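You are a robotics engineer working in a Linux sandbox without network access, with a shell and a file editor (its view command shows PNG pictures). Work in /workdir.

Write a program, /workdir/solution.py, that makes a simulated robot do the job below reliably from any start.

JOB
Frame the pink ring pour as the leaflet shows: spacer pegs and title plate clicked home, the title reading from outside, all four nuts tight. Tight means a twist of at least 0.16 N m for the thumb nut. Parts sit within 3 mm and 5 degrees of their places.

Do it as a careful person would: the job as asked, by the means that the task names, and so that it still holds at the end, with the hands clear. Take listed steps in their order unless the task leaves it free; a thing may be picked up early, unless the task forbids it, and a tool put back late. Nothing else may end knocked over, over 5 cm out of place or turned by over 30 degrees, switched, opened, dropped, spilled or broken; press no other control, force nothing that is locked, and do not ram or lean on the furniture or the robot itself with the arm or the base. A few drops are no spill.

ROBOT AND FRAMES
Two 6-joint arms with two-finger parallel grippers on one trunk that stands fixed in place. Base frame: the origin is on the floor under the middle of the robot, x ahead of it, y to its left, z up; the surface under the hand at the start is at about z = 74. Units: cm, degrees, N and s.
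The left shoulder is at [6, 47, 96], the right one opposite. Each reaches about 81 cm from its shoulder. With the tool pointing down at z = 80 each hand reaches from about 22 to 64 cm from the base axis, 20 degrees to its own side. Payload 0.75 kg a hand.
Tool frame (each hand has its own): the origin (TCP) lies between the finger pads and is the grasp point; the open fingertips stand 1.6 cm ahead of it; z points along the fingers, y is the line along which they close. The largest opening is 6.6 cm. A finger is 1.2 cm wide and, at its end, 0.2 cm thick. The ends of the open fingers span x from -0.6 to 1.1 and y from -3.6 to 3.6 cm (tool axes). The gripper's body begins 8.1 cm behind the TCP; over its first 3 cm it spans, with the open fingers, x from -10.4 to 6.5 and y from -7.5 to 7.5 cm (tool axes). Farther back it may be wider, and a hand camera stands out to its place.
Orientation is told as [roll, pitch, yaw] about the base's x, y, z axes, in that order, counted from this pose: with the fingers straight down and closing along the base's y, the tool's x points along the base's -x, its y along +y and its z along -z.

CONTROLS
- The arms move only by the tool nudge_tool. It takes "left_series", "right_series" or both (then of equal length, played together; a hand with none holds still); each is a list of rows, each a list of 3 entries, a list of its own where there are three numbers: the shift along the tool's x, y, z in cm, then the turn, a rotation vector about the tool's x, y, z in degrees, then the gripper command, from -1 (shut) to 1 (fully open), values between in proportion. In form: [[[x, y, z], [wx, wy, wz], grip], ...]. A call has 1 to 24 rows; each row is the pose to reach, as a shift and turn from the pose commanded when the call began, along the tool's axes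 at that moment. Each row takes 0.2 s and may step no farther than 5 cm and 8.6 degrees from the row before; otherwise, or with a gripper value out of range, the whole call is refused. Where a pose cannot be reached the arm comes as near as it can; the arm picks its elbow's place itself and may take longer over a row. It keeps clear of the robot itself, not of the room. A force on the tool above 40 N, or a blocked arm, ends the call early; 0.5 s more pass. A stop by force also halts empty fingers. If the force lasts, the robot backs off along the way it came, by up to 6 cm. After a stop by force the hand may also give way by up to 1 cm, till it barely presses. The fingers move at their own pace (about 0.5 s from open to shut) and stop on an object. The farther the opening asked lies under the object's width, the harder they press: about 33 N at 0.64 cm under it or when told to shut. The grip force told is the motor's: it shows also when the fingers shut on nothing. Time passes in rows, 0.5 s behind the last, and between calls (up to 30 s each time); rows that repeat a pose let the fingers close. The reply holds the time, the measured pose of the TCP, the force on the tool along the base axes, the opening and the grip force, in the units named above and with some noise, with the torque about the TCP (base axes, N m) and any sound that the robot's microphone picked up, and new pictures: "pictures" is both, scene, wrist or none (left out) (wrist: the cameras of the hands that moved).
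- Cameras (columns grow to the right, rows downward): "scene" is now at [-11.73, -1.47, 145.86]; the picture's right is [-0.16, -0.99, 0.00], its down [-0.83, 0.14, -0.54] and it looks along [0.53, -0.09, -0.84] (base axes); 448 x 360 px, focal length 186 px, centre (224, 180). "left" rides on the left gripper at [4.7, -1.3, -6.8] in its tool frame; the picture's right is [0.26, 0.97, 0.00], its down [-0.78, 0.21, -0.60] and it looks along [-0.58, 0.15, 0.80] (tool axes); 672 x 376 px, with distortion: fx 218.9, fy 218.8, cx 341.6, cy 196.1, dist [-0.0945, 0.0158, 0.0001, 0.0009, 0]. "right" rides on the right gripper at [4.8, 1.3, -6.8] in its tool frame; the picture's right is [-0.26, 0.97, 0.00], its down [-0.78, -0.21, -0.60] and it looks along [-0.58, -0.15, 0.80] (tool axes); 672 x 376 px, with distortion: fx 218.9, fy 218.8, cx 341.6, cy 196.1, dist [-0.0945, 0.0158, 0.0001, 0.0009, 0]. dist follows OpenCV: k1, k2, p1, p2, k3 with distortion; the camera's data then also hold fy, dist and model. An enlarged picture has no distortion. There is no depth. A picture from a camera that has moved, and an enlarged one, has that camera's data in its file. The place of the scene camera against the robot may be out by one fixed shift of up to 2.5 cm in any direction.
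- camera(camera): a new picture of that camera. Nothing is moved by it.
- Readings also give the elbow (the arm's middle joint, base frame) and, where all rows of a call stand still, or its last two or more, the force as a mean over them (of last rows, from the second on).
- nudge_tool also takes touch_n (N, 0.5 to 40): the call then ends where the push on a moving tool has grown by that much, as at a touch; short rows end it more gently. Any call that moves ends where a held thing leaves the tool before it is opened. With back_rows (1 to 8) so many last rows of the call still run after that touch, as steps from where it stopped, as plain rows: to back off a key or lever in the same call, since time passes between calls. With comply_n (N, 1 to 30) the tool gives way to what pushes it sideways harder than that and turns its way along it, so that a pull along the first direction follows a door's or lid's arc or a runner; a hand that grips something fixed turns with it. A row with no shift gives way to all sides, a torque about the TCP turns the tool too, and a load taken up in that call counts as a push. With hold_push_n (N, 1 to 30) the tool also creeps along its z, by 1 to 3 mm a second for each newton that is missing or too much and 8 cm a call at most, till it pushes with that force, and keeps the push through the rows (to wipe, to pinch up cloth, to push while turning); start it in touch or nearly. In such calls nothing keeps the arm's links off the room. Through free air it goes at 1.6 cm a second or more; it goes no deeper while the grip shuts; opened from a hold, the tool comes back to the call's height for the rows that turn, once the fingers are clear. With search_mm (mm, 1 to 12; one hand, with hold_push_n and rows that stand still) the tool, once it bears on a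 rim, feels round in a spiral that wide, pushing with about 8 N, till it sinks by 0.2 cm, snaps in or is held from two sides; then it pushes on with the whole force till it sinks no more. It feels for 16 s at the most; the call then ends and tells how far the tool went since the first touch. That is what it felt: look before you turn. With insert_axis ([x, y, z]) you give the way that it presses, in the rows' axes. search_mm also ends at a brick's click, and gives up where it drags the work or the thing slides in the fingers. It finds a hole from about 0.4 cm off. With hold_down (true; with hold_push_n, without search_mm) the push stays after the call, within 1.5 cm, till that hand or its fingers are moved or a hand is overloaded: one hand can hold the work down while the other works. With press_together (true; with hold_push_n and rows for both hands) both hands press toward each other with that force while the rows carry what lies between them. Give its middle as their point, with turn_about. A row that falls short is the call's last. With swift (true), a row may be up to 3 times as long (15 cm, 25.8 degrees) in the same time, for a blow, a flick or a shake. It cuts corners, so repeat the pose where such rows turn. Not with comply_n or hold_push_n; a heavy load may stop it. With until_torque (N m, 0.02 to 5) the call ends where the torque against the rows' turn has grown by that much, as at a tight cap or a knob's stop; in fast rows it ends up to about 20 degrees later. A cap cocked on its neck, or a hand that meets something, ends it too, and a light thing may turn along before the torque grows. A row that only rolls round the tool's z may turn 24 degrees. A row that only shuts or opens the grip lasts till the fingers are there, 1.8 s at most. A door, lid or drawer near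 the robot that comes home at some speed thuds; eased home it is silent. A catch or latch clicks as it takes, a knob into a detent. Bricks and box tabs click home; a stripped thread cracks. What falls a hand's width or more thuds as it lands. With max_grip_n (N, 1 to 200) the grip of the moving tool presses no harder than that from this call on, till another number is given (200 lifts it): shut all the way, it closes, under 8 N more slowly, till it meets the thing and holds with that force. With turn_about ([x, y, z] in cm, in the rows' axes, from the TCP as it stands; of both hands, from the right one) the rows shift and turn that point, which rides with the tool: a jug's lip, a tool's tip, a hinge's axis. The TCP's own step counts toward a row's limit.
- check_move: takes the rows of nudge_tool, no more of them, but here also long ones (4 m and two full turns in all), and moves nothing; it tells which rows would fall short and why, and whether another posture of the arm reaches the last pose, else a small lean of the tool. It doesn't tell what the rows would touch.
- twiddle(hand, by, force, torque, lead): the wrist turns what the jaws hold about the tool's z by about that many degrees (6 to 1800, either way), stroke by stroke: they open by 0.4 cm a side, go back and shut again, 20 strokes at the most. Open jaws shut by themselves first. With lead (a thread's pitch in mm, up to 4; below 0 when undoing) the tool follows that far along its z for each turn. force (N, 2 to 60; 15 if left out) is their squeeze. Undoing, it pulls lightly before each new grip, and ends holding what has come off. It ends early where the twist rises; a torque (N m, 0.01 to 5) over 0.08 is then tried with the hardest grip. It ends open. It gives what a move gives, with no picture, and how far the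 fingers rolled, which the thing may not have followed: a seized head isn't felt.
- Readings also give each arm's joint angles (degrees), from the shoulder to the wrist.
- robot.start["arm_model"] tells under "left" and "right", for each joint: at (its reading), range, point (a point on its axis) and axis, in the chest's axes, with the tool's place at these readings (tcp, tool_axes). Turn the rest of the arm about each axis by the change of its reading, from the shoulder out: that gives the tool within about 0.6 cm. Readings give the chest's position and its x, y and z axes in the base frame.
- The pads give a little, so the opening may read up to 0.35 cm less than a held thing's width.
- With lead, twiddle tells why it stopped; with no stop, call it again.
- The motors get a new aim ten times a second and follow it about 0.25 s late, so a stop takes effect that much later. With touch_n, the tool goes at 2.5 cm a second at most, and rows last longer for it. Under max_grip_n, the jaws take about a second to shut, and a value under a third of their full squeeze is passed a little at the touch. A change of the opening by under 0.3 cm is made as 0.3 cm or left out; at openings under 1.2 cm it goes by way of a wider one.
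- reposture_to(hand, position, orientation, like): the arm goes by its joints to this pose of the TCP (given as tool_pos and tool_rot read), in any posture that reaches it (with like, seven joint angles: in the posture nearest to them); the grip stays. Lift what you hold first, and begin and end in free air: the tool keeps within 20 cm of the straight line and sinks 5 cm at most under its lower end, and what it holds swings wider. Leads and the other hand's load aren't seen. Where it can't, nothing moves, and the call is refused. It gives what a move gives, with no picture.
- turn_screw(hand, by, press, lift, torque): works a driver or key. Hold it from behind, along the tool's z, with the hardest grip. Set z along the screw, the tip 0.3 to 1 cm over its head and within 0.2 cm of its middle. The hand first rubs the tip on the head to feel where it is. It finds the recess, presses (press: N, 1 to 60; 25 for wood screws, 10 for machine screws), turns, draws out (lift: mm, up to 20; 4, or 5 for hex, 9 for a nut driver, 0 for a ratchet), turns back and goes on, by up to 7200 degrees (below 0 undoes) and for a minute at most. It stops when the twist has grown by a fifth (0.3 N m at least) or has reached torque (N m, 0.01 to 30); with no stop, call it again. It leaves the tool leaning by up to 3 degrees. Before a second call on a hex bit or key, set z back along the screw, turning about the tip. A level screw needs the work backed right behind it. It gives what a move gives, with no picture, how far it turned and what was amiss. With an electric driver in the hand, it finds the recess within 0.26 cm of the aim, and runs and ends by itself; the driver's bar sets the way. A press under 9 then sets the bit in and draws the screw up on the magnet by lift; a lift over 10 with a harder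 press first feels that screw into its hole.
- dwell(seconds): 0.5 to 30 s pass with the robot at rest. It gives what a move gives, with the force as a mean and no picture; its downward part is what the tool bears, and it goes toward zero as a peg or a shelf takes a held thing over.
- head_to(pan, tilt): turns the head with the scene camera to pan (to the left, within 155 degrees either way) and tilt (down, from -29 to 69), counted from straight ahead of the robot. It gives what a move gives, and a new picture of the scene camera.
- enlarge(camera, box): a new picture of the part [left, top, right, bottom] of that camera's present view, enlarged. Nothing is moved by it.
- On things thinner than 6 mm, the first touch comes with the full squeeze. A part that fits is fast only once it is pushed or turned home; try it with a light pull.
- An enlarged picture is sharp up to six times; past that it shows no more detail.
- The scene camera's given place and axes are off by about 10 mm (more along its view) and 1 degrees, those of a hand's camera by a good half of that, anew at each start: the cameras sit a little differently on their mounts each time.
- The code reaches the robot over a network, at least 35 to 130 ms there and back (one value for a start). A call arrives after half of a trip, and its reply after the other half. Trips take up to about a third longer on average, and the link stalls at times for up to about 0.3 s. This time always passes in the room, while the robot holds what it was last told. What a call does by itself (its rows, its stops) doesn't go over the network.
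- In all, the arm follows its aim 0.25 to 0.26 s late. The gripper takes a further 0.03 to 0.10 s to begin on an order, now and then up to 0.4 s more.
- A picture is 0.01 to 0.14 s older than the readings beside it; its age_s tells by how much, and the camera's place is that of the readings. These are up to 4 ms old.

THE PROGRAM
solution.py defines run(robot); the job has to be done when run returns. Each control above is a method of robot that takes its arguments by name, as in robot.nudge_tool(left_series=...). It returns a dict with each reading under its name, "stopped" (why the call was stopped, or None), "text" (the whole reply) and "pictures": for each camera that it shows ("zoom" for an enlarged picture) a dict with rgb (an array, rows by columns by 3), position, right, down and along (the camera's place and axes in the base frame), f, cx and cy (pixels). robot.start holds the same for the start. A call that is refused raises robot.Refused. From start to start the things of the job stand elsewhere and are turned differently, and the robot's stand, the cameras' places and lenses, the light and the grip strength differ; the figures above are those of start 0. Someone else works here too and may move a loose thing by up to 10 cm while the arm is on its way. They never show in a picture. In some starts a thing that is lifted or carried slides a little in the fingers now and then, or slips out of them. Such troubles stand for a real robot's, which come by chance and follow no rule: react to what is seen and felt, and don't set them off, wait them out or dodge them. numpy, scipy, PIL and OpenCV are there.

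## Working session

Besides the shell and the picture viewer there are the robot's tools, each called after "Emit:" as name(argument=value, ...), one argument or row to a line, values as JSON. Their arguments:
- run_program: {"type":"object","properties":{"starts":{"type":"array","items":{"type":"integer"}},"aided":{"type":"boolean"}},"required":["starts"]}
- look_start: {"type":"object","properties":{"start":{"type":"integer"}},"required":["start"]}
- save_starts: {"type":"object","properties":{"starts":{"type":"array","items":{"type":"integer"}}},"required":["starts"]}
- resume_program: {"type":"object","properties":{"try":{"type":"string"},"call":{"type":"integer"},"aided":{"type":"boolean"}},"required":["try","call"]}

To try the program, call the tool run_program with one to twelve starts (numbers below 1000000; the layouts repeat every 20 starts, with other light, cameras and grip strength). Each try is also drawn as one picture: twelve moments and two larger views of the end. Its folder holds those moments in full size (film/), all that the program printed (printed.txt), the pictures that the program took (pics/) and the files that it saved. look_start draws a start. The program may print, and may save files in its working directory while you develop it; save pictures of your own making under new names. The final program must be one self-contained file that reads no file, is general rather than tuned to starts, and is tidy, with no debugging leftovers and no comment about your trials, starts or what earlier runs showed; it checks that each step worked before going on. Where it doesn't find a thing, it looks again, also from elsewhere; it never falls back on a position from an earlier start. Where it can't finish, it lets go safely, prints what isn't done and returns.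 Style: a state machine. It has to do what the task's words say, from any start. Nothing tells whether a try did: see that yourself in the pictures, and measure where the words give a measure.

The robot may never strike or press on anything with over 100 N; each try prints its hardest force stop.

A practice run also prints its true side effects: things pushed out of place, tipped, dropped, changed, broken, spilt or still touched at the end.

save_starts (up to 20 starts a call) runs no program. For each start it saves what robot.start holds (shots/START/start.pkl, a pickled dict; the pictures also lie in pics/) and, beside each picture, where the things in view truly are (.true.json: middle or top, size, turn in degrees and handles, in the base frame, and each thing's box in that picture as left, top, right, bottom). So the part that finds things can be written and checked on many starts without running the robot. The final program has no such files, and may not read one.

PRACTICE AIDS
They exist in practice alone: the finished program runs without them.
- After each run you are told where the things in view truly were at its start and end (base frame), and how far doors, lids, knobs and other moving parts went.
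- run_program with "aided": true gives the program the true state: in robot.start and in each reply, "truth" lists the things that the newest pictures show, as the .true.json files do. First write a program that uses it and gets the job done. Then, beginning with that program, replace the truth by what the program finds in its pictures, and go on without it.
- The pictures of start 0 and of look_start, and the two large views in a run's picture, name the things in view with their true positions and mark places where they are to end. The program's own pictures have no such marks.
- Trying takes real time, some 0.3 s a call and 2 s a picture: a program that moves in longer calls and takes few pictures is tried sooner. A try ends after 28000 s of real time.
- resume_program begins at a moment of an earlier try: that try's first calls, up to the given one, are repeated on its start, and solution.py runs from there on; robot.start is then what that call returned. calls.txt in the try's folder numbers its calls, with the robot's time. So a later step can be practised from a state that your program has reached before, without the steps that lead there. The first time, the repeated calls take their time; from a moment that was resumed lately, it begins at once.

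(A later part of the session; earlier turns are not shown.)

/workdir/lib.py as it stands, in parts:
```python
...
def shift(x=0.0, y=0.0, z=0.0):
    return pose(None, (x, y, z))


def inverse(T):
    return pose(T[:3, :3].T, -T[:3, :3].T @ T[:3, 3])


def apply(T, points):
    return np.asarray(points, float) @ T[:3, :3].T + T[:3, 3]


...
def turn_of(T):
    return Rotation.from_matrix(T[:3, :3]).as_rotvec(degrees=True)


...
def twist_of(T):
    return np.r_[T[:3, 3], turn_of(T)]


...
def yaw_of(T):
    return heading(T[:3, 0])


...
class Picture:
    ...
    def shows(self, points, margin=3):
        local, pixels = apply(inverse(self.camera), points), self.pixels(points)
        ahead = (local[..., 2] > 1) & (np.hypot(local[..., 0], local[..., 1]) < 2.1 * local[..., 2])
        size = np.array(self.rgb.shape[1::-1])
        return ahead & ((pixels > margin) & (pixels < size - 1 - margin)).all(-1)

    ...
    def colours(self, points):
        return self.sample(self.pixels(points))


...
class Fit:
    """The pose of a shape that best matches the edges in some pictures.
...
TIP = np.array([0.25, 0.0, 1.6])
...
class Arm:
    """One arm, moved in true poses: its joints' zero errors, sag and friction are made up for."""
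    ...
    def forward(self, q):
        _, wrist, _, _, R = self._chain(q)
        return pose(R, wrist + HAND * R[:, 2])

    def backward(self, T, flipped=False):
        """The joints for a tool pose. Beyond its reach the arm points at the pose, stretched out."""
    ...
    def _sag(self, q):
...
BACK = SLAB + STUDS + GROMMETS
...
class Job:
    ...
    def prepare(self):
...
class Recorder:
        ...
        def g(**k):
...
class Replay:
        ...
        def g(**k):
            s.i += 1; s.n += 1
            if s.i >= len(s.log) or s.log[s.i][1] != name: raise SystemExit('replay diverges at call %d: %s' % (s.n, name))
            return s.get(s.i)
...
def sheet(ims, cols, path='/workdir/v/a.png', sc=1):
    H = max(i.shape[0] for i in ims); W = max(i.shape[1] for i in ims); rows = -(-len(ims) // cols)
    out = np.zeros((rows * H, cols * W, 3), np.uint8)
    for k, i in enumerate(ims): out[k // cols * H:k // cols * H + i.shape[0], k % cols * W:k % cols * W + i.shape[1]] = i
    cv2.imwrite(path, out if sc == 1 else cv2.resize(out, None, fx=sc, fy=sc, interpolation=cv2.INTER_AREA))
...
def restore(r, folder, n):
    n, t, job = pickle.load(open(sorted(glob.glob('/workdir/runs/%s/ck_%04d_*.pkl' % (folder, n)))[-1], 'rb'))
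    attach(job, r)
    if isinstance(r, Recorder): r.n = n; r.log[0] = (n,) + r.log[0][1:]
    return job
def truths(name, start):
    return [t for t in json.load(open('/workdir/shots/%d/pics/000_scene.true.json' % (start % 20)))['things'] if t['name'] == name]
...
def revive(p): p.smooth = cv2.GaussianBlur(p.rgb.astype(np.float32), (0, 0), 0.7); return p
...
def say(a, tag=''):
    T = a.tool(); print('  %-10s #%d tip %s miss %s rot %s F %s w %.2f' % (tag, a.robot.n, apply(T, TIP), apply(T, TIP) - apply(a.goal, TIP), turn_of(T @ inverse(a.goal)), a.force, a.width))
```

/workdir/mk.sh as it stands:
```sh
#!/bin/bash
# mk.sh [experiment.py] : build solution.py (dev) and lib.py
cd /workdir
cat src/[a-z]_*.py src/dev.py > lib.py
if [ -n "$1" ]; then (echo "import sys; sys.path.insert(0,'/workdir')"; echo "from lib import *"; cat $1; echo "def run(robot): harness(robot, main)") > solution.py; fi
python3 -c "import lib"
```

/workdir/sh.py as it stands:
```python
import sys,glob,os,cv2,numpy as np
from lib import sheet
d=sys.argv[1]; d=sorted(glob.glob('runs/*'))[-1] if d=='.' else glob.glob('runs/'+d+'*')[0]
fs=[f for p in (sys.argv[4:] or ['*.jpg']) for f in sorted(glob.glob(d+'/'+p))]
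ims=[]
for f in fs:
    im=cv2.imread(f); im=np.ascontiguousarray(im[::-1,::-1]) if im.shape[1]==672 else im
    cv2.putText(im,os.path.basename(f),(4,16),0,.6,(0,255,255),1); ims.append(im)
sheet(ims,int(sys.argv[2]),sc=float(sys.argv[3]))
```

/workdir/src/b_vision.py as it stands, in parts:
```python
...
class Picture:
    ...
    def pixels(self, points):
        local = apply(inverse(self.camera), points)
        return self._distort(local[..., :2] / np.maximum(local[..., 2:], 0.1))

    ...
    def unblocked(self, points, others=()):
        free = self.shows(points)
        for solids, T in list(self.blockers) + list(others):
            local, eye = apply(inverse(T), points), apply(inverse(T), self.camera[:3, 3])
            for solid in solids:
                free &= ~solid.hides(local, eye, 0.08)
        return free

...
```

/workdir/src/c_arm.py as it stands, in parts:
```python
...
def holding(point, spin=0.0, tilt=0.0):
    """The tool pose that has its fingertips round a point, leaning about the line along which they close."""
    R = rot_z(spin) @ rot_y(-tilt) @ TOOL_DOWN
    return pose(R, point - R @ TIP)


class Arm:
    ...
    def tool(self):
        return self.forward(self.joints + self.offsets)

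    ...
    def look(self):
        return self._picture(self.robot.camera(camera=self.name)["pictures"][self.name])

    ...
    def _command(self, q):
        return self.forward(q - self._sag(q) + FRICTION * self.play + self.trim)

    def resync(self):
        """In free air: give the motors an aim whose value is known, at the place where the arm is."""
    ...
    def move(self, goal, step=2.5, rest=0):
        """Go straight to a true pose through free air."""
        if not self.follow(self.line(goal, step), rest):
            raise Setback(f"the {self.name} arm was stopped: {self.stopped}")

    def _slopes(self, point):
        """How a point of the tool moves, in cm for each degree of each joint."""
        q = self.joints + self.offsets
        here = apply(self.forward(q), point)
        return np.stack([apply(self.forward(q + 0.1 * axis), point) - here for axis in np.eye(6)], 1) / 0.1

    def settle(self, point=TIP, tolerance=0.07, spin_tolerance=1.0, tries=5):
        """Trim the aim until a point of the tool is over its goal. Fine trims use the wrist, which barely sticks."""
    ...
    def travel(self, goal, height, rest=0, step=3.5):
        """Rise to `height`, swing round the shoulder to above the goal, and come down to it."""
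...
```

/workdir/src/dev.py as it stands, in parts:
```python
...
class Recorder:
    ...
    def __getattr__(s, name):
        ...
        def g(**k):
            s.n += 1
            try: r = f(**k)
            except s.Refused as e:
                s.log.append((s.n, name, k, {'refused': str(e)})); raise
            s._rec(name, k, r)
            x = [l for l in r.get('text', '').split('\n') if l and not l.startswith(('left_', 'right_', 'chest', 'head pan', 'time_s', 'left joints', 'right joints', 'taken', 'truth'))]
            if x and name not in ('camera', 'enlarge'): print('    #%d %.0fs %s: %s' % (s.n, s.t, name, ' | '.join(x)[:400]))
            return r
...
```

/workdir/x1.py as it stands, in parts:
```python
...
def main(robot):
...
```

```bash
cd /workdir; cat $(ls -d runs/* | tail -1)/out.txt; python3 sh.py . 3 0.62
```

```text
guess [32.2  28.18 76.05  0.    0.  ]
wide [32.19 28.25 76.17  0.    0.58] 0.8271604938271605
zoom [32.22 28.24 76.09 -0.    0.21] 0.9634146341463414
  pre        #51 tip [32.18 28.27 77.18] miss [-0.04  0.03 -0.11] rot [-0.1  -0.05  0.23] F [-0.5 -0.7  1.9] w 4.00
  down       #52 tip [32.21 28.23 75.57] miss [-0.01 -0.01  0.08] rot [-0.16 -0.12  0.3 ] F [ 0.8 -0.6  2.7] w 4.00
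  settled    #52 tip [32.21 28.23 75.57] miss [-0.01 -0.01  0.08] rot [-0.16 -0.12  0.3 ] F [ 0.8 -0.6  2.7] w 4.00
  shut       #53 tip [32.22 28.22 75.52] miss [-0.   -0.02  0.03] rot [-0.27 -0.28  0.31] F [ 0.6 -1.   5.8] w 2.44
  lift       #54 tip [32.51 28.05 79.78] miss [ 0.29 -0.19  0.29] rot [-0.45 -0.55  0.11] F [ 0.1  0.  -2.9] w 2.44
held [-0.07  0.01  0.12 -1.49 -2.82  0.  ] 0.7671232876712328
slack 14.407032111208657
held [ 0.02 -0.01 -0.1   0.49  2.98  0.  ] 0.8888888888888888
back [-0.    0.    0.08  0.   -0.01 -0.07] 0.9265536723163842 177
  hover      #64 tip [42.56  7.95 76.68] miss [-0.05  0.02 -0.25] rot [ 0.16 -0.29 -0.12] F [ 0.2 -0.6  2.5] w 2.44
== #64 114s hover3
  in         #65 tip [42.6   7.93 76.29] miss [-0.01  0.    0.66] rot [ 0.16 -0.29 -0.11] F [-4.9  4.4 13.2] w 2.44
   rel [-0.01  0.    0.36  0.21 -0.25 -0.11]
    #67 118s nudge_tool: heard: snap
   rel [ 0.05 -0.04  0.06  0.18 -0.47 -0.09] [-4.5  5.7 16.4]
seated [ 0.01 -0.01  0.06  1.26  1.49  0.  ] 0.9879518072289156
guess [29.3  34.98 76.05  0.    0.  ]
wide [29.31 35.07 76.15  0.    0.65] 0.8536585365853658
zoom [29.34 35.06 76.09  0.    0.18] 0.975609756097561
  pre        #77 tip [29.29 35.04 77.22] miss [-0.04 -0.02 -0.06] rot [-0.01  0.35 -0.24] F [-0.3 -2.2  2.1] w 4.03
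  down       #78 tip [29.34 35.16 75.47] miss [-0.    0.09 -0.02] rot [ 0.29  0.31 -0.04] F [ 1.2 -0.3  2.6] w 4.03
  settled    #79 tip [29.34 35.1  75.46] miss [ 0.    0.03 -0.03] rot [-0.01  0.14  0.02] F [ 0.7 -0.9  1.7] w 4.03
  shut       #80 tip [29.34 35.15 75.46] miss [ 0.    0.09 -0.03] rot [ 0.1  -0.05 -0.13] F [0.7 0.3 1.8] w 2.44
  lift       #81 tip [29.68 34.91 79.82] miss [ 0.34 -0.16  0.34] rot [-0.55 -0.85  0.14] F [-0.7 -1.5 -3.4] w 2.44
held [ 0.01  0.07 -0.    0.44 -1.93 -0.  ] 0.835820895522388
slack 13.981898515246918
held [-0.03  0.    0.01  0.13  1.25 -0.  ] 0.9264705882352942
back [ 0.   -0.01  0.03  0.03  0.07  0.02] 0.9236641221374046 131
  hover      #91 tip [51.04  7.97 76.57] miss [-0.03  0.05 -0.28] rot [-0.04 -0.18  0.46] F [-0.2  1.7  0.3] w 2.44
== #91 146s hover1
  in         #92 tip [51.12  7.91 76.27] miss [ 0.05 -0.01  0.72] rot [-0.32 -0.21  0.33] F [-7.3  7.4 12.1] w 2.44
   rel [ 0.04  0.01  0.42 -0.26 -0.28  0.33]
   rel [ 0.25 -0.08  0.3  -0.55 -0.81  0.36] [-7.7  7.6 15.5]
seated [ 0.09 -0.03 -0.07 -0.45 -6.59  0.  ] 0.2087912087912088
```

View /workdir/v/a.png

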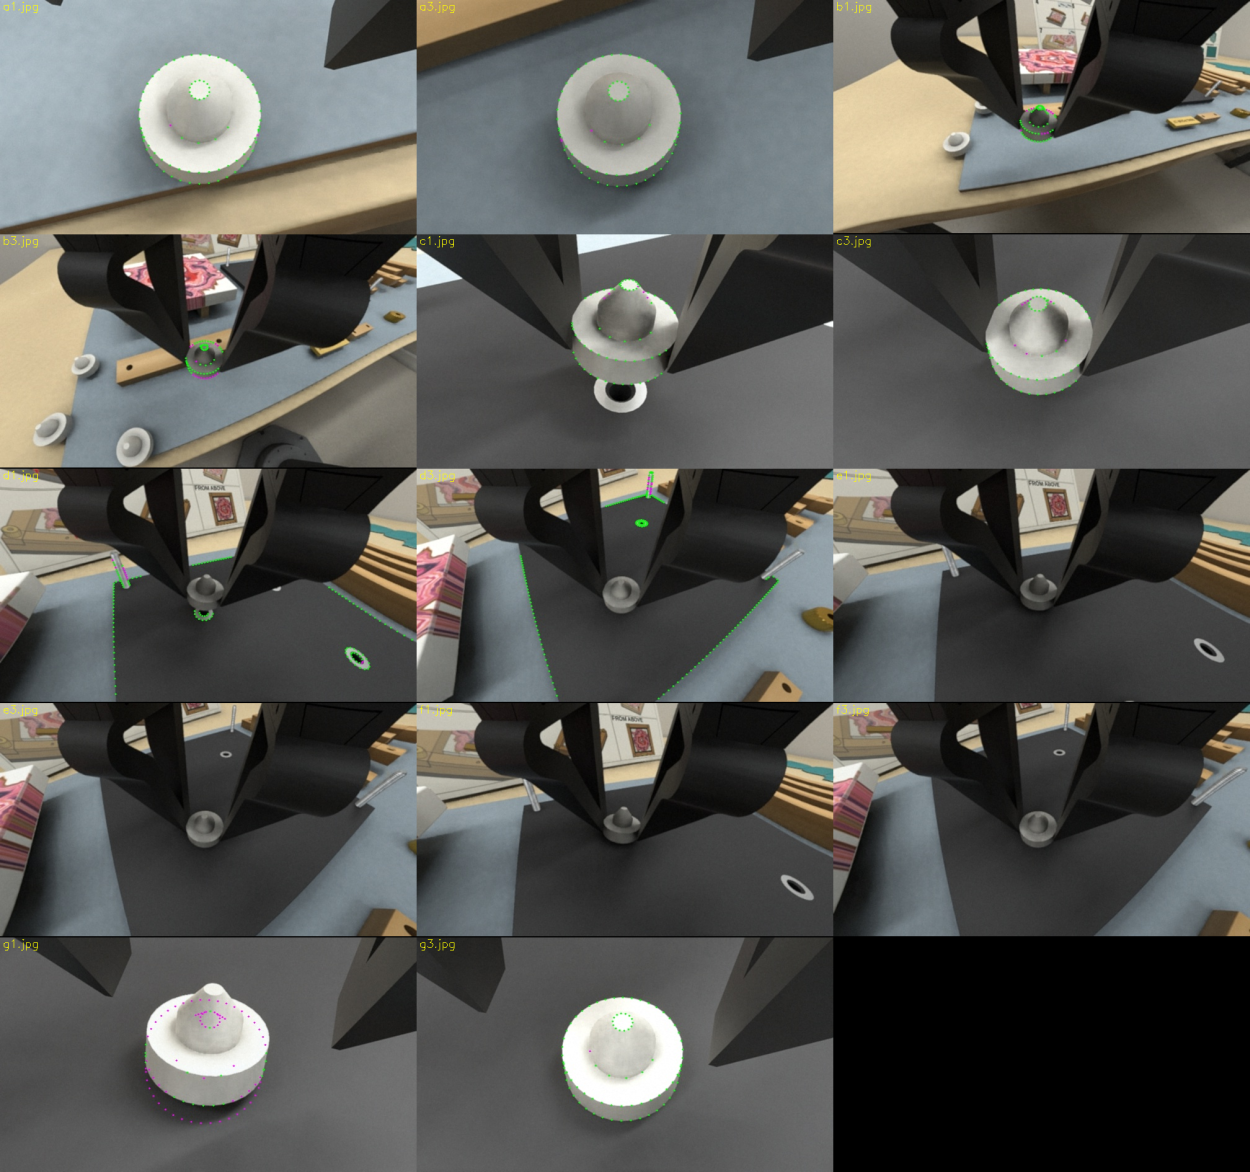

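```bash
cd /workdir; cat > an2.py <<'E'
from lib import *
import lib
rows=[]
def jac(a,q):
    T=a.forward(q); J=[]
    for e in np.eye(6):
        U=a.forward(q+0.01*e); J.append(np.r_[(U[:3,3]-T[:3,3])/0.01, np.radians(turn_of(U@inverse(T)))/0.01])
    return np.array(J).T*180/np.pi   # cm/rad, rad/rad
old=Arm.send
def send(a,aims,**o):
    ok=old(a,aims,**o)
    if ok and len(aims)>2 and np.allclose(aims[-1],aims[-3]) and getattr(a,'synced',True):
        e=a.robot.log[a.robot.i][3]; w=np.r_[e[a.name+'_contact_force'],100*np.array(e[a.name+'_torque'])]
        rows.append(np.r_[a.backward(a.aim)+a._sag(a.joints)-a.joints, jac(a,a.joints).T@w])
    return ok
Arm.send=send
exec(open('x1.py').read()); keep=lambda *a:0
import io,contextlib
with contextlib.redirect_stdout(io.StringIO()):
    main(Replay('runs/020_start8'))
    n=len(rows)
    for s in (0,2,8): Job(Replay('runs/018_start%d'%s)).prepare()
R=np.array(rows); print(R[:n])
for i in range(6):
    for r in (R[:n],R[n:]):
        k=np.polyfit(r[:,i],r[:,6+i],1); print(i,k,np.std(np.polyval(k,r[:,i])-r[:,6+i]),end='  |  ')
    print()
E
python3 an2.py
```

```text
replay diverges at call 28: nudge_tool
```

```bash
cd /workdir; python3 - <<'E'
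s=open('an2.py').read()
s=s.replace("    for s in (0,2,8): Job(Replay('runs/018_start%d'%s)).prepare()","""    for s in (0,2,8,5):
        try: Job(Replay('runs/018_start%d'%s)).prepare()
        except SystemExit: pass""")
open('an2.py','w').write(s)
E
python3 an2.py
```

```text
[[   0.37    0.72    0.44   -0.19   -0.09    0.52   -2.69 -100.01  -86.21  -12.08   -7.29   -7.19]
 [   0.14    0.82    0.18   -0.01    0.16    0.02   -2.06 -115.49 -116.36   -2.77  -26.04   -3.16]
 [   0.1     0.62    0.23    0.11    0.13   -0.03   30.86  -55.14  -27.57    4.98    6.     -3.15]
 [   0.06    0.92    0.29    0.11   -0.14   -0.13    0.8   -98.48  -81.6    -3.19  -11.74   -0.17]
 [   0.11   -0.36   -0.16    0.14   -0.02    0.07   -3.89   84.22   44.93    0.36  -10.72    2.25]
 [   0.03    0.93    0.17    0.17   -0.07   -0.33    3.61  -63.08   -4.7     5.73   27.63    1.63]
 [   0.2    -0.48   -0.13   -0.08    0.14   -0.01  -31.24  -17.58 -203.61  -11.24 -160.42   -1.3 ]
 [   0.07   -0.48   -0.06    0.28   -0.05   -0.3    -3.24   14.99 -129.66   -4.71 -111.99   -3.31]
 [   0.06   -0.41   -0.17   -0.07   -0.06   -0.31   -6.4   112.21   45.82    3.08  -12.08    2.28]
 [   0.05   -0.4     0.02   -0.17   -0.28    0.02   17.42  131.58  102.23   21.67   33.29    7.74]
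 [   0.03    0.82    0.54   -0.13   -0.02   -0.02    3.24 -149.57  -67.43    0.61   11.88   -3.56]
 [   0.03    0.88    0.39   -0.17    0.07    0.06   16.23 -135.66  -77.71    6.91   -2.9    -2.56]
 [   0.05    1.69    0.69   -0.17   -1.05    0.08   30.9  -558.31 -107.94    8.69  163.31   -2.91]
 [  -0.02    0.63    0.28    0.18   -0.02    0.11  -18.99  -30.99    1.12   -9.71   11.29   -0.89]
 [  -0.07    0.52    0.61   -1.33   -0.36    1.46   51.24  -61.61  -65.98    8.13  -19.52    1.7 ]
 [  -0.06    0.65    0.66    0.98   -0.65   -0.94   -6.43  -80.01  -86.19   -1.76  -25.54   -1.08]
 [  -0.03    0.63    0.5    -1.11   -0.29    1.06   12.31  -53.52  -64.73   -0.02  -18.34   -0.64]
 [  -0.06   -0.14   -0.32   -0.45    0.29    0.53   36.56   80.89   60.98   13.89    8.51    6.04]
 [   0.21    0.85    0.67    0.3    -0.3    -0.32   -6.56 -123.37  -72.41   -7.59   -9.16   -1.41]
 [   0.33   -0.37    1.24   -0.1    -0.73    0.21    1.06  -19.94 -134.07    1.81  -96.64   -0.28]
 [   0.29   -0.31    0.94    0.1    -0.49   -0.1   -54.11  -42.08 -155.76  -16.23 -105.55   -3.5 ]
 [   0.28   -0.26    0.76    0.4    -0.35   -0.11  -10.   -100.93 -199.26    2.29 -121.5     1.73]
 [   0.28   -0.25    0.76    0.5    -0.47   -0.11  -41.31  -43.6  -176.33   -9.3  -124.34   -0.03]
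 [   0.25   -0.26    0.58    0.67   -0.28   -0.4  -109.54 -109.95 -223.49  -33.7  -135.89   -2.56]
 [   0.25   -0.25    0.58    0.72   -0.4    -0.4   -66.42   -2.71   23.37  -18.56   15.74   -1.81]
 [   0.34    1.59    0.76    0.41   -1.32   -0.11  -47.87 -500.81  -26.93  -17.34  168.38   -1.53]]
0 [-154.49   11.7 ] 26.819437583394127  |  0 [ 0.57 -6.27] 46.12493636484468  |  
1 [-177.71  -21.45] 94.35529423195446  |  1 [-0.56 35.37] 49.73405005977455  |  
2 [-109.83  -26.2 ] 73.21769037789832  |  2 [ 2.91 27.6 ] 158.13716326681782  |  
3 [-11.76  -2.19] 9.784008787318495  |  3 [-0.02 -4.34] 12.320308137304071  |  
4 [-78.84 -41.45] 71.82895046770498  |  4 [-1.8 23. ] 126.77260789783831  |  
5 [ 0.86 -0.7 ] 3.0376567744562006  |  5 [-0.01 -3.45] 4.828309028973545  |  
```

```bash
cd /workdir; cat > x1.py <<'E'
def jac(a,q):
    T=a.forward(q); J=[]
    for e in np.eye(6):
        U=a.forward(q+0.01*e); J.append(np.r_[(U[:3,3]-T[:3,3])/0.01, np.radians(turn_of(U@inverse(T)))/0.01])
    return np.array(J).T*180/np.pi
def main(robot):
    job=restore(robot,'018_start8',45); a=job.left
    a.resync(); K=np.array([140,140,140,17.5,17.5,17.5]); R=[]
    a.grip=-1
    for p,spin,tilt in(((30.5,22,74.6),-45,0),((30.5,22,74.6),0,20),((51,0,75.7),-45,20)):
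        G=holding(np.array(p),spin,tilt); a.travel(shift(z=1.5)@G,86,rest=3); a.settle(); a.move(shift(z=-0.1)@G,0.4,rest=3); say(a,'touch')
        q=a.joints.copy(); T0=a.tool(); J=a._slopes(TIP)*180/np.pi; last=np.zeros(3)
        for F in([0,0,-4],[0,0,-8],[0,0,-14],[0,0,-20],[3,0,-20],[0,3,-20],[-3,0,-20],[0,-3,-20],[0,0,-20],[0,0,-8],[0,0,0]):
            F=np.array(F,float)
            aims=[a._command(q+J.T@(last+(F-last)*min(s,1))/K) for s in(.33,.67,1,1,1,1)]; last=F
            if not a.send(aims): print('stopped'); break
            e=robot.log[-1][3]; w=np.r_[e['left_contact_force'],100*np.array(e['left_torque'])]
            R.append(np.r_[a.backward(a.aim)+a._sag(a.joints)-a.joints, jac(a,a.joints).T@w])
            print(F,'w',w,'moved',apply(a.tool(),TIP)-apply(T0,TIP),turn_of(a.tool()@inverse(T0)))
            if F[2]==-20 and not F[:2].any() and p[0]>50:
                pic=a.look(); g=Fit([pic],BACK,job.back,(.5,.5,.5,3,3,3)); print('   flex',twist_of(inverse(job.back)@g.pose),g.quality)
        a.move(shift(z=3)@G,1,rest=1)
    R=np.array(R)
    for r in(R[:11],R[11:22],R[22:]):
        print([np.polyfit(r[:,i],r[:,6+i],1).round(1) for i in range(5)])
E
./mk.sh x1.py
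```

```text
(no output)
```

Emit:
resume_program(
  try="018_start8",
  call=45,
)

```text
start 8: the program ran to its end; ended at 138 s after 26 calls; force stops 3, the hardest at 47 N; side effects: none; picture: runs/021_start8/film.png
truly, at the start (base frame, cm): frame back middle [46.8, 4.0, 77.0], turned -90.0 degrees; pink ring pour middle [49.7, 27.5, 77.9], turned -90.0 degrees; drilled rail middle [48.8, -23.2, 76.0], turned -180.0 degrees; plain rail middle [48.8, -12.0, 76.0], turned -180.0 degrees; plain rail middle [48.8, -17.6, 76.0], turned -180.0 degrees; plain rail middle [48.8, -28.8, 76.0], turned -180.0 degrees; spacer peg middle [38.8, 40.3, 75.9], turned 105.0 degrees; spacer peg middle [29.3, 35.3, 75.9], turned -41.0 degrees; spacer peg middle [33.0, 42.8, 75.3], turned 115.0 degrees; spacer peg middle [32.2, 28.5, 75.9], turned -66.0 degrees; thumb nut middle [31.4, -6.6, 75.2], turned -82.0 degrees; thumb nut middle [40.1, -35.0, 74.9], turned 0.0 degrees; thumb nut middle [30.7, -34.9, 74.9], turned 126.0 degrees; thumb nut middle [29.5, -26.8, 75.2], turned 148.0 degrees; title plate middle [31.3, 11.2, 75.1], turned 88.0 degrees; framing work board middle [45.0, 4.0, 75.5], turned -90.0 degrees
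truly, at the end (base frame, cm): frame back middle [46.8, 4.0, 77.0], turned -90.0 degrees; pink ring pour middle [49.7, 27.5, 77.9], turned -90.0 degrees; drilled rail middle [48.8, -23.2, 76.0], turned -180.0 degrees; plain rail middle [48.8, -12.0, 76.0], turned -180.0 degrees; plain rail middle [48.8, -17.6, 76.0], turned -180.0 degrees; plain rail middle [48.8, -28.8, 76.0], turned -180.0 degrees; spacer peg middle [38.8, 40.3, 75.9], turned 105.0 degrees; spacer peg middle [29.3, 35.3, 75.9], turned -41.0 degrees; spacer peg middle [33.0, 42.8, 75.3], turned 115.0 degrees; spacer peg middle [32.2, 28.5, 75.9], turned -66.0 degrees; thumb nut middle [31.4, -6.6, 75.2], turned -82.0 degrees; thumb nut middle [30.7, -34.9, 74.9], turned 126.0 degrees; thumb nut middle [29.5, -26.8, 75.2], turned 148.0 degrees; title plate middle [31.3, 11.2, 75.1], turned 88.0 degrees; framing work board middle [45.0, 4.0, 75.5], turned -90.0 degrees; leaflet middle [77.2, 7.5, 87.3], turned -80.0 degrees
CRASH 5)])
           ~~~~~~~~~~^^^^^^^^^^^^^^^^^^^
    raise TypeError("expected non-empty vector for x")
TypeError: expected non-empty vector for x
```

```bash
cd /workdir; cat $(ls -d runs/* | tail -1)/out.txt
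```

```text
  touch      #48 tip [30.47 22.07 74.63] miss [-0.03  0.07  0.13] rot [0.08 0.09 0.36] F [-0.6  1.9  6.9] w 0.00
[ 0.  0. -4.] w [ 1.3 -0.6 16.6  3.   6.   3. ] moved [ 0. -0. -0.] [-0.07 -0.07 -0.1 ]
[ 0.  0. -8.] w [ 2.  -1.2 29.  15.  20.   5. ] moved [ 0.01  0.01 -0.01] [-0.14 -0.14 -0.09]
    #51 103s nudge_tool: stops so far: 1, the hardest at 47 N | stopped in row 5 (left hand): the force on the tool passed its limit at 47 N (the readings are from after the stop); the commanded pose is now the measured one
stopped
    #52 104s nudge_tool: stops so far: 1, the hardest at 47 N
    #53 109s nudge_tool: stops so far: 1, the hardest at 47 N
    #54 110s nudge_tool: stops so far: 1, the hardest at 47 N
    #55 112s nudge_tool: stops so far: 1, the hardest at 47 N
    #56 113s nudge_tool: stops so far: 1, the hardest at 47 N
    #57 114s nudge_tool: stops so far: 1, the hardest at 47 N
    #58 115s nudge_tool: stops so far: 1, the hardest at 47 N
    #59 117s nudge_tool: stops so far: 1, the hardest at 47 N
  touch      #59 tip [30.5  22.24 74.86] miss [-0.    0.24  0.36] rot [ 0.31 -0.23  0.45] F [-5.   4.4 17.5] w 0.00
    #60 119s nudge_tool: stops so far: 1, the hardest at 47 N
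[ 0.  0. -4.] w [  0.7  -0.2  13.8 -17.    1.   -5. ] moved [ 0.02 -0.02  0.  ] [-0.37  0.31  0.36]
    #61 120s nudge_tool: stops so far: 1, the hardest at 47 N
[ 0.  0. -8.] w [  1.1   0.3  24.8 -13.    1.   -7. ] moved [ 0.03 -0.   -0.01] [-0.37  0.21  0.46]
    #62 122s nudge_tool: stops so far: 2, the hardest at 47 N | stopped in row 4 (left hand): the force on the tool passed its limit at 46 N (the readings are from after the stop); the commanded pose is now the measured one
stopped
    #63 123s nudge_tool: stops so far: 2, the hardest at 47 N
    #64 128s nudge_tool: stops so far: 2, the hardest at 47 N
    #65 129s nudge_tool: stops so far: 2, the hardest at 47 N
    #66 131s nudge_tool: stops so far: 2, the hardest at 47 N
  touch      #66 tip [51.14 -0.1  76.01] miss [ 0.14 -0.1   0.41] rot [-0.18 -0.54 -0.26] F [-4.1  2.9  4.5] w 0.00
    #67 133s nudge_tool: stops so far: 2, the hardest at 47 N
[ 0.  0. -4.] w [  1.6  -3.2  13.  -16.   -3.    2. ] moved [-0.04  0.06  0.  ] [ 0.53 -0.15 -0.24]
    #68 134s nudge_tool: stops so far: 2, the hardest at 47 N
[ 0.  0. -8.] w [ -1.8   2.3  23.7 -22.  -15.   -1. ] moved [-0.27  0.31 -0.01] [ 1.15  0.66 -0.16]
    #69 136s nudge_tool: stops so far: 2, the hardest at 47 N
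[  0.   0. -14.] w [  1.   -0.9  39.6 -47.  -19.   -2. ] moved [-0.47  0.54 -0.01] [ 1.96  1.26 -0.19]
    #70 137s nudge_tool: stops so far: 3, the hardest at 47 N | stopped in row 2 (left hand): the force on the tool passed its limit at 47 N (the readings are from after the stop); the commanded pose is now the measured one
stopped
    #71 138s nudge_tool: stops so far: 3, the hardest at 47 N
[array([-42.2, -12.6]), array([-366.9,   30.8]), array([-364.4, -158.2]), array([-52. ,  -6.1]), array([-83.1,   1. ])]
Traceback (most recent call last):
  File "/workdir/lib.py", line 891, in harness
    try: main(r)
         ~~~~^^^
  File "solution.py", line 27, in main
    print([np.polyfit(r[:,i],r[:,6+i],1).round(1) for i in range(5)])
           ~~~~~~~~~~^^^^^^^^^^^^^^^^^^^
TypeError: expected non-empty vector for x
```

```bash
cd /workdir; sed -i 's/K=np.array(\[140,140,140,17.5,17.5,17.5\])/K=np.array([370,370,370,60,60,60])/' x1.py; sed -i "s/'taken', 'truth'))\]/'taken', 'truth', 'stops so far'))]/" src/dev.py; ./mk.sh x1.py
```

```text
(no output)
```

Emit:
resume_program(
  try="018_start8",
  call=45,
)

```text
start 8: the program ran to its end; ended at 185 s after 54 calls; force stops 0; side effects: none; picture: runs/022_start8/film.png
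truly, at the start (base frame, cm): frame back middle [46.8, 4.0, 77.0], turned -90.0 degrees; pink ring pour middle [49.7, 27.5, 77.9], turned -90.0 degrees; drilled rail middle [48.8, -23.2, 76.0], turned -180.0 degrees; plain rail middle [48.8, -12.0, 76.0], turned -180.0 degrees; plain rail middle [48.8, -17.6, 76.0], turned -180.0 degrees; plain rail middle [48.8, -28.8, 76.0], turned -180.0 degrees; spacer peg middle [38.8, 40.3, 75.9], turned 105.0 degrees; spacer peg middle [29.3, 35.3, 75.9], turned -41.0 degrees; spacer peg middle [33.0, 42.8, 75.3], turned 115.0 degrees; spacer peg middle [32.2, 28.5, 75.9], turned -66.0 degrees; thumb nut middle [31.4, -6.6, 75.2], turned -82.0 degrees; thumb nut middle [40.1, -35.0, 74.9], turned 0.0 degrees; thumb nut middle [30.7, -34.9, 74.9], turned 126.0 degrees; thumb nut middle [29.5, -26.8, 75.2], turned 148.0 degrees; title plate middle [31.3, 11.2, 75.1], turned 88.0 degrees; framing work board middle [45.0, 4.0, 75.5], turned -90.0 degrees
truly, at the end (base frame, cm): frame back middle [46.8, 4.0, 77.0], turned -90.0 degrees; pink ring pour middle [49.7, 27.5, 77.9], turned -90.0 degrees; drilled rail middle [48.8, -23.2, 76.0], turned -180.0 degrees; plain rail middle [48.7, -12.0, 76.0], turned -180.0 degrees; plain rail middle [48.8, -17.6, 76.0], turned -180.0 degrees; plain rail middle [48.8, -28.8, 76.0], turned -180.0 degrees; spacer peg middle [29.3, 35.3, 75.9], turned -41.0 degrees; thumb nut middle [31.4, -6.6, 75.2], turned -82.0 degrees; thumb nut middle [30.7, -35.0, 74.9], turned 126.0 degrees; thumb nut middle [29.5, -26.8, 75.2], turned 148.0 degrees; title plate middle [31.3, 11.2, 75.1], turned 88.0 degrees; framing work board middle [45.0, 4.0, 75.5], turned -90.0 degrees; leaflet middle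 [77.2, 7.5, 87.3], turned -80.0 degrees
```

```bash
cd /workdir; cat $(ls -d runs/* | tail -1)/out.txt
```

```text
  touch      #50 tip [30.54 21.9  74.62] miss [ 0.04 -0.1   0.12] rot [-0.49 -0.18  0.48] F [-0.5  1.8  7.8] w 0.00
[ 0.  0. -4.] w [ 0.5  0.9 10.9 19.   9.   1. ] moved [0. 0. 0.] [-0.13  0.01  0.5 ]
[ 0.  0. -8.] w [ 0.1  2.1 16.9 17.  19.   0. ] moved [0. 0. 0.] [-0.2  -0.06  0.51]
[  0.   0. -14.] w [ 0.7  1.1 23.5 26.  21.  -3. ] moved [0.02 0.01 0.  ] [-0.35 -0.06  0.51]
[  0.   0. -20.] w [ 0.5  0.7 25.7  9.  10.  -4. ] moved [0.01 0.01 0.  ] [-0.42 -0.13  0.51]
[  3.   0. -20.] w [-4.   3.8 32.3 26.  35.   0. ] moved [ 0.02  0.   -0.  ] [-0.14 -0.42  0.12]
[  0.   3. -20.] w [ 0.9 -0.4 26.4  2.  -1.  10. ] moved [ 0.01  0.01 -0.  ] [-0.07 -0.21  0.11]
[ -3.   0. -20.] w [  3.    1.2  24.5   8.   -1.  -11. ] moved [0. 0. 0.] [-0.21 -0.06  0.41]
[  0.  -3. -20.] w [-1.2  4.3 32.7 35.  25.  -4. ] moved [0.02 0.   0.  ] [-0.28  0.01  0.51]
[  0.   0. -20.] w [-0.1  2.7 29.2  9.  12.  -5. ] moved [0.01 0.01 0.  ] [-0.27  0.01  0.61]
[ 0.  0. -8.] w [-0.4  0.7 17.4 18.  22.   9. ] moved [0.01 0.   0.  ] [-0.27  0.01  0.61]
[0. 0. 0.] w [ 0.2  1.5  5.7 -1.   1.  -1. ] moved [0. 0. 0.] [-0.27  0.01  0.71]
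  touch      #66 tip [30.5  21.9  74.85] miss [-0.   -0.1   0.35] rot [-0.16 -0.22 -0.02] F [-2.7  3.2 11.8] w 0.00
[ 0.  0. -4.] w [ 0.5  1.5  9.3 12.   5.   4. ] moved [ 0. -0.  0.] [-0.09  0.01  0.17]
[ 0.  0. -8.] w [ 1.5  0.5 12.8  7.   2.   4. ] moved [-0.   -0.01  0.  ] [-0.1  -0.1  -0.23]
[  0.   0. -14.] w [ 1.   0.7 17.4  4.   2.   0. ] moved [ 0.   -0.   -0.01] [-0.37  0.11  0.36]
[  0.   0. -20.] w [ 1.7  2.4 25.5 -1.  12.  -5. ] moved [-0.    0.   -0.01] [-0.27  0.11  0.5 ]
[  3.   0. -20.] w [-0.7  2.7 22.9  0.   6.   0. ] moved [-0.    0.01 -0.01] [-0.18  0.11  0.43]
[  0.   3. -20.] w [ 1.3 -3.  24.9 -5.  13.   4. ] moved [-0.  0.  0.] [-0.09 -0.19  0.17]
[ -3.   0. -20.] w [ 4.   1.7 23.9 -7.   1.  -3. ] moved [-0.01  0.01 -0.01] [-0.27  0.31  0.59]
[  0.  -3. -20.] w [ 0.5  5.9 29.7 26.  12.  13. ] moved [ 0.01 -0.   -0.02] [-0.64  0.32  0.56]
[  0.   0. -20.] w [-0.2  0.5 26.4  7.  14.   2. ] moved [-0.   -0.   -0.02] [-0.64  0.32  0.36]
[ 0.  0. -8.] w [ 0.5  2.8 12.  -3.   6.  -1. ] moved [-0.01 -0.   -0.01] [-0.37  0.11  0.06]
[0. 0. 0.] w [ 0.9 -0.2  3.1  6.  -1.   4. ] moved [-0.   -0.1   0.02] [-0.28 -0.19 -0.  ]
  touch      #85 tip [50.94 -0.06 76.01] miss [-0.06 -0.06  0.41] rot [-0.4   0.16  0.1 ] F [-7.4  7.8  7.1] w 0.00
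[ 0.  0. -4.] w [ -2.9   3.1   7.8 -10.   -8.    3. ] moved [-0.07  0.07  0.01] [-0.04  0.34  0.09]
[ 0.  0. -8.] w [-1.2  1.9 11.6 -8.  -9.   2. ] moved [-0.07  0.08  0.01] [0.03 0.41 0.08]
[  0.   0. -14.] w [ 3.5 -4.3 18.2 -7.  -2.   4. ] moved [-0.08  0.09  0.  ] [0.04 0.55 0.14]
[  0.   0. -20.] w [  7.8  -7.7  25.1 -17.    2.    7. ] moved [-0.08  0.09  0.  ] [-0.09  0.69  0.37]
   flex [ 0.02  0.05  0.03 -0.18  0.09 -0.16] 0.9367088607594937
[  3.   0. -20.] w [ 6.1 -7.7 25.8  0.  23.  10. ] moved [-0.09  0.11 -0.01] [0.04 0.55 0.15]
[  0.   3. -20.] w [  4.1  -5.6  24.6 -37.  -10.    1. ] moved [-0.21  0.29 -0.02] [0.67 0.75 0.02]
[ -3.   0. -20.] w [  1.6   1.3  25.2 -24.  -21.    5. ] moved [-0.22  0.3  -0.01] [0.23 1.38 0.45]
[  0.  -3. -20.] w [-2.2  4.9 25.4 -3.   1.   6. ] moved [-0.22  0.3  -0.03] [0.23 1.38 0.45]
[  0.   0. -20.] w [ 3.4 -5.1 25.6 -7.   4.   3. ] moved [-0.23  0.31 -0.02] [0.28 1.03 0.37]
   flex [ 0.02  0.08  0.05 -0.14  0.09 -0.08] 0.926829268292683
[ 0.  0. -8.] w [ 1.2 -1.2 15.6 13.  14.  -1. ] moved [-0.23  0.31 -0.02] [0.35 0.97 0.4 ]
[0. 0. 0.] w [ 0.6 -2.3  3.3  4.   7.  -1. ] moved [-0.07  0.15  0.01] [-0.24  0.41  0.34]
[array([-110.4,  -12.1]), array([-374.8,   46.9]), array([-350.3,   13.1]), array([-50.2, -10. ]), array([-100.3,   12.9])]
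[array([-169.4,   16.1]), array([-396.6,  173. ]), array([-342.6,   15.6]), array([-12.7, -46.7]), array([-106. ,   14.9])]
[array([-189.5,   -8.9]), array([-453.7,  162. ]), array([-344.6,  -50. ]), array([-58.9,  -5.6]), array([-163.6,  -19.6])]
```

```bash
cd /workdir; cat > an2.py <<'E'
from lib import *
def load(s):
    d=glob.glob('runs/01[89]_start%d'%s)[0]
    back,pics,tr=pickle.load(open(d+'/tiles.pkl','rb'))
    T={}
    for t in sum([x or [] for x in tr],[])+truths('spacer peg',s)+truths('thumb nut',s)+truths('frame back',s): T[(t['name'],tuple(np.round(t['centre'],0)))]=t
    b=[t for t in T.values() if t['name']=='frame back'][0]['centre']
    off=back[:3,3]-[b[0],b[1],75.7]
    out=[]
    for t in T.values():
        c=np.array(t['centre'])+off
        if not any(o[0]==t['name'] and np.linalg.norm(o[1]-c)<1 for o in out): out.append((t['name'],c,t['yaw'],t['tilt']))
    return back,[revive(p) for p in pics],out
if __name__=='__main__':
  im=np.full((700,900,3),255,np.uint8)
  for s in range(20):
    back,pics,things=load(s)
    def col(pts):
        pts=np.array(pts,float).reshape(-1,3); p=max(pics,key=lambda p:p.shows(pts).sum()); c=np.log(p.colours(pts[None])[0]+3); return np.median(c,0)
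    def uv(c): return np.array([c[0]-c[1],c[2]-c[1],c[1]])
    ref=uv(col(apply(back,[(-12.5,y,-1.1) for y in range(-10,10)])))
    ring=np.array([(np.cos(a),np.sin(a),0) for a in np.arange(12)/2])
    S=[]
    for n,c,yaw,tilt in things:
        if n=='thumb nut': S.append(((0,140,200),col(c+ring*.65+[0,0,.6])))
        if n=='spacer peg': S.append(((255,0,0),col(c+ring*1.0+[0,0,.2])))
        if n=='title plate' and tilt<50: S.append(((0,0,255),col(c+ring*.6+[0,0,.5])))
        if 'rail' in n: S.append(((0,150,0),col(c+ring*.6+[0,0,1.4])))
    S.append(((0,255,0),col(apply(back,ring*.4+(-15.5,0,-.4)))));S.append(((0,255,0),col(apply(back,ring*.6+(-10.2,23.5,-.2)))))
    for y in(-42,42): S.append(((0,0,0),col(apply(back,ring+(-3,y,-1.7)))))
    for y in(-35,35): S.append(((255,0,255),col(apply(back,ring+(-3,y,-1.1)))))
    print(s,ref,sum(t[0]=='thumb nut' for t in things),sum(t[0]=='spacer peg' for t in things))
    for c,x in S:
        u,v,l=uv(x)-ref
        cv2.circle(im,(int(100+u*500),int(50-v*400)),3,c,-1); cv2.circle(im,(int(650+l*250),int(50-v*400)),3,c,-1)
  for v in np.arange(0,-1.6,-.2): cv2.putText(im,'%.1f'%v,(0,int(50-v*400)),0,.4,0)
  for u in np.arange(0,.8,.1): cv2.putText(im,'%.1f'%u,(int(90+u*500),690),0,.4,0)
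  for u in np.arange(-.6,1,.2): cv2.putText(im,'%.1f'%u,(int(640+u*250),690),0,.4,0)
  cv2.imwrite('v/a.png',im)
E
python3 an2.py
```

```text
0 [-0.12  0.08  4.67] 4 4
1 [-0.05  0.03  4.78] 4 4
2 [-0.09  0.04  4.82] 4 4
3 [-0.08  0.07  5.04] 4 4
4 [-0.11  0.02  5.06] 4 4
5 [-0.07  0.02  4.77] 4 4
6 [-0.03 -0.02  4.84] 4 4
7 [-0.2   0.12  4.9 ] 4 4
8 [-0.06  0.03  5.01] 4 4
9 [-0.07  0.07  4.86] 4 4
10 [-0.18  0.07  4.84] 4 4
11 [-0.08  0.06  4.89] 4 4
12 [-0.14  0.1   4.85] 4 4
13 [-0.09  0.05  4.79] 4 4
14 [-0.08  0.04  4.9 ] 4 4
15 [-0.07  0.06  4.97] 4 4
16 [ 0.01 -0.02  4.89] 4 4
17 [-0.12  0.03  4.79] 4 4
18 [-0.   -0.04  4.92] 4 4
19 [-0.07  0.04  4.86] 4 4
```

View /workdir/v/a.png

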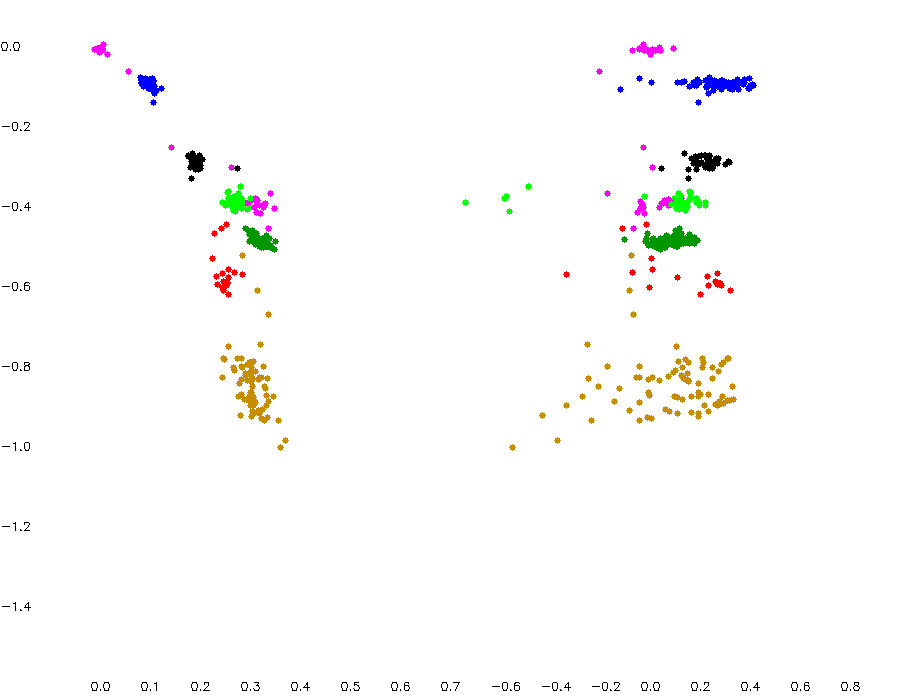

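```bash
cd /workdir; cat > src/f_finding.py <<'E'
# ---------------------------------------------------------------------------- finding the parts

class Plan:
    """Some pictures redrawn as a map of the work board, true for things at one height above it.

    `red`, `blue` and `light` are logarithmic, and counted from the board's own colour.
    """

    STEP = 0.2

    def __init__(self, pictures, board, height):
        xs, ys = np.arange(-24, 20, self.STEP), np.arange(-52, 52, self.STEP)
        local = np.stack(np.meshgrid(xs, ys, [height], indexing="ij"), -1)[:, :, 0]
        self.points, self.yaw = apply(board, local), yaw_of(board)
        colour, nearest = np.ones(local.shape, np.float32), np.full(local.shape[:2], np.inf)
        for picture in pictures:
            off_centre = abs(picture.pixels(self.points) / picture.rgb.shape[1::-1] - 0.5).max(-1)
            better = picture.unblocked(self.points.reshape(-1, 3)).reshape(nearest.shape) & (off_centre < nearest)
            colour[better], nearest[better] = picture.colours(self.points)[better], off_centre[better]
        self.seen, self.colour = nearest < np.inf, colour
        logs = np.log(colour + 3)
        layers = np.stack([logs[..., 0] - logs[..., 1], logs[..., 2] - logs[..., 1], logs[..., 1]], -1)
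        ground = layers[self.seen & (abs(local[..., 0] + 2) < 15) & (abs(local[..., 1]) < 37)]
        if len(ground) > 100:
            ground = ground[ground[:, 2] > np.percentile(ground[:, 2], 90) - 0.8]
            blueness = ground[:, 1] - ground[:, 0]
            layers -= np.median(ground[blueness >= np.percentile(blueness, 75)], 0)
        self.red, self.blue, self.light = np.moveaxis(layers, -1, 0)

    def like(self, red, blue, spread):
        return np.exp(-((self.red - red) ** 2 + (self.blue - blue) ** 2) / spread ** 2) * self.seen

    def brass(self):
        return np.clip(-self.blue - 1.5 * self.red, 0, 0.4) * (self.red > 0.12) * (self.light > -1) * self.seen
E
./mk.sh; cat > an3.py <<'E'
from an2 import *
ims=[]
for s in (0,5,9,14,15,18):
    back,pics,things=load(s)
    t=time.time(); p=Plan(pics,back@shift(z=-1.1),1.0); print(time.time()-t)
    q=Plan(pics,back@shift(z=-1.1),2.8)
    a=q.colour[::-1,::-1,::-1].astype(np.uint8)
    b=(np.stack([p.like(.1,-.1,.06)*(p.light>-.3),p.like(.32,-.48,.1)*.5,p.brass()/.4],-1)*255)[::-1,::-1].astype(np.uint8)
    ims+=[a,b]
sheet(ims,2,sc=1.1)
E
python3 an3.py
```

```text
0.11867809295654297
0.10980510711669922
0.1028749942779541
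0.1018364429473877
0.09257721900939941
0.08851075172424316
```

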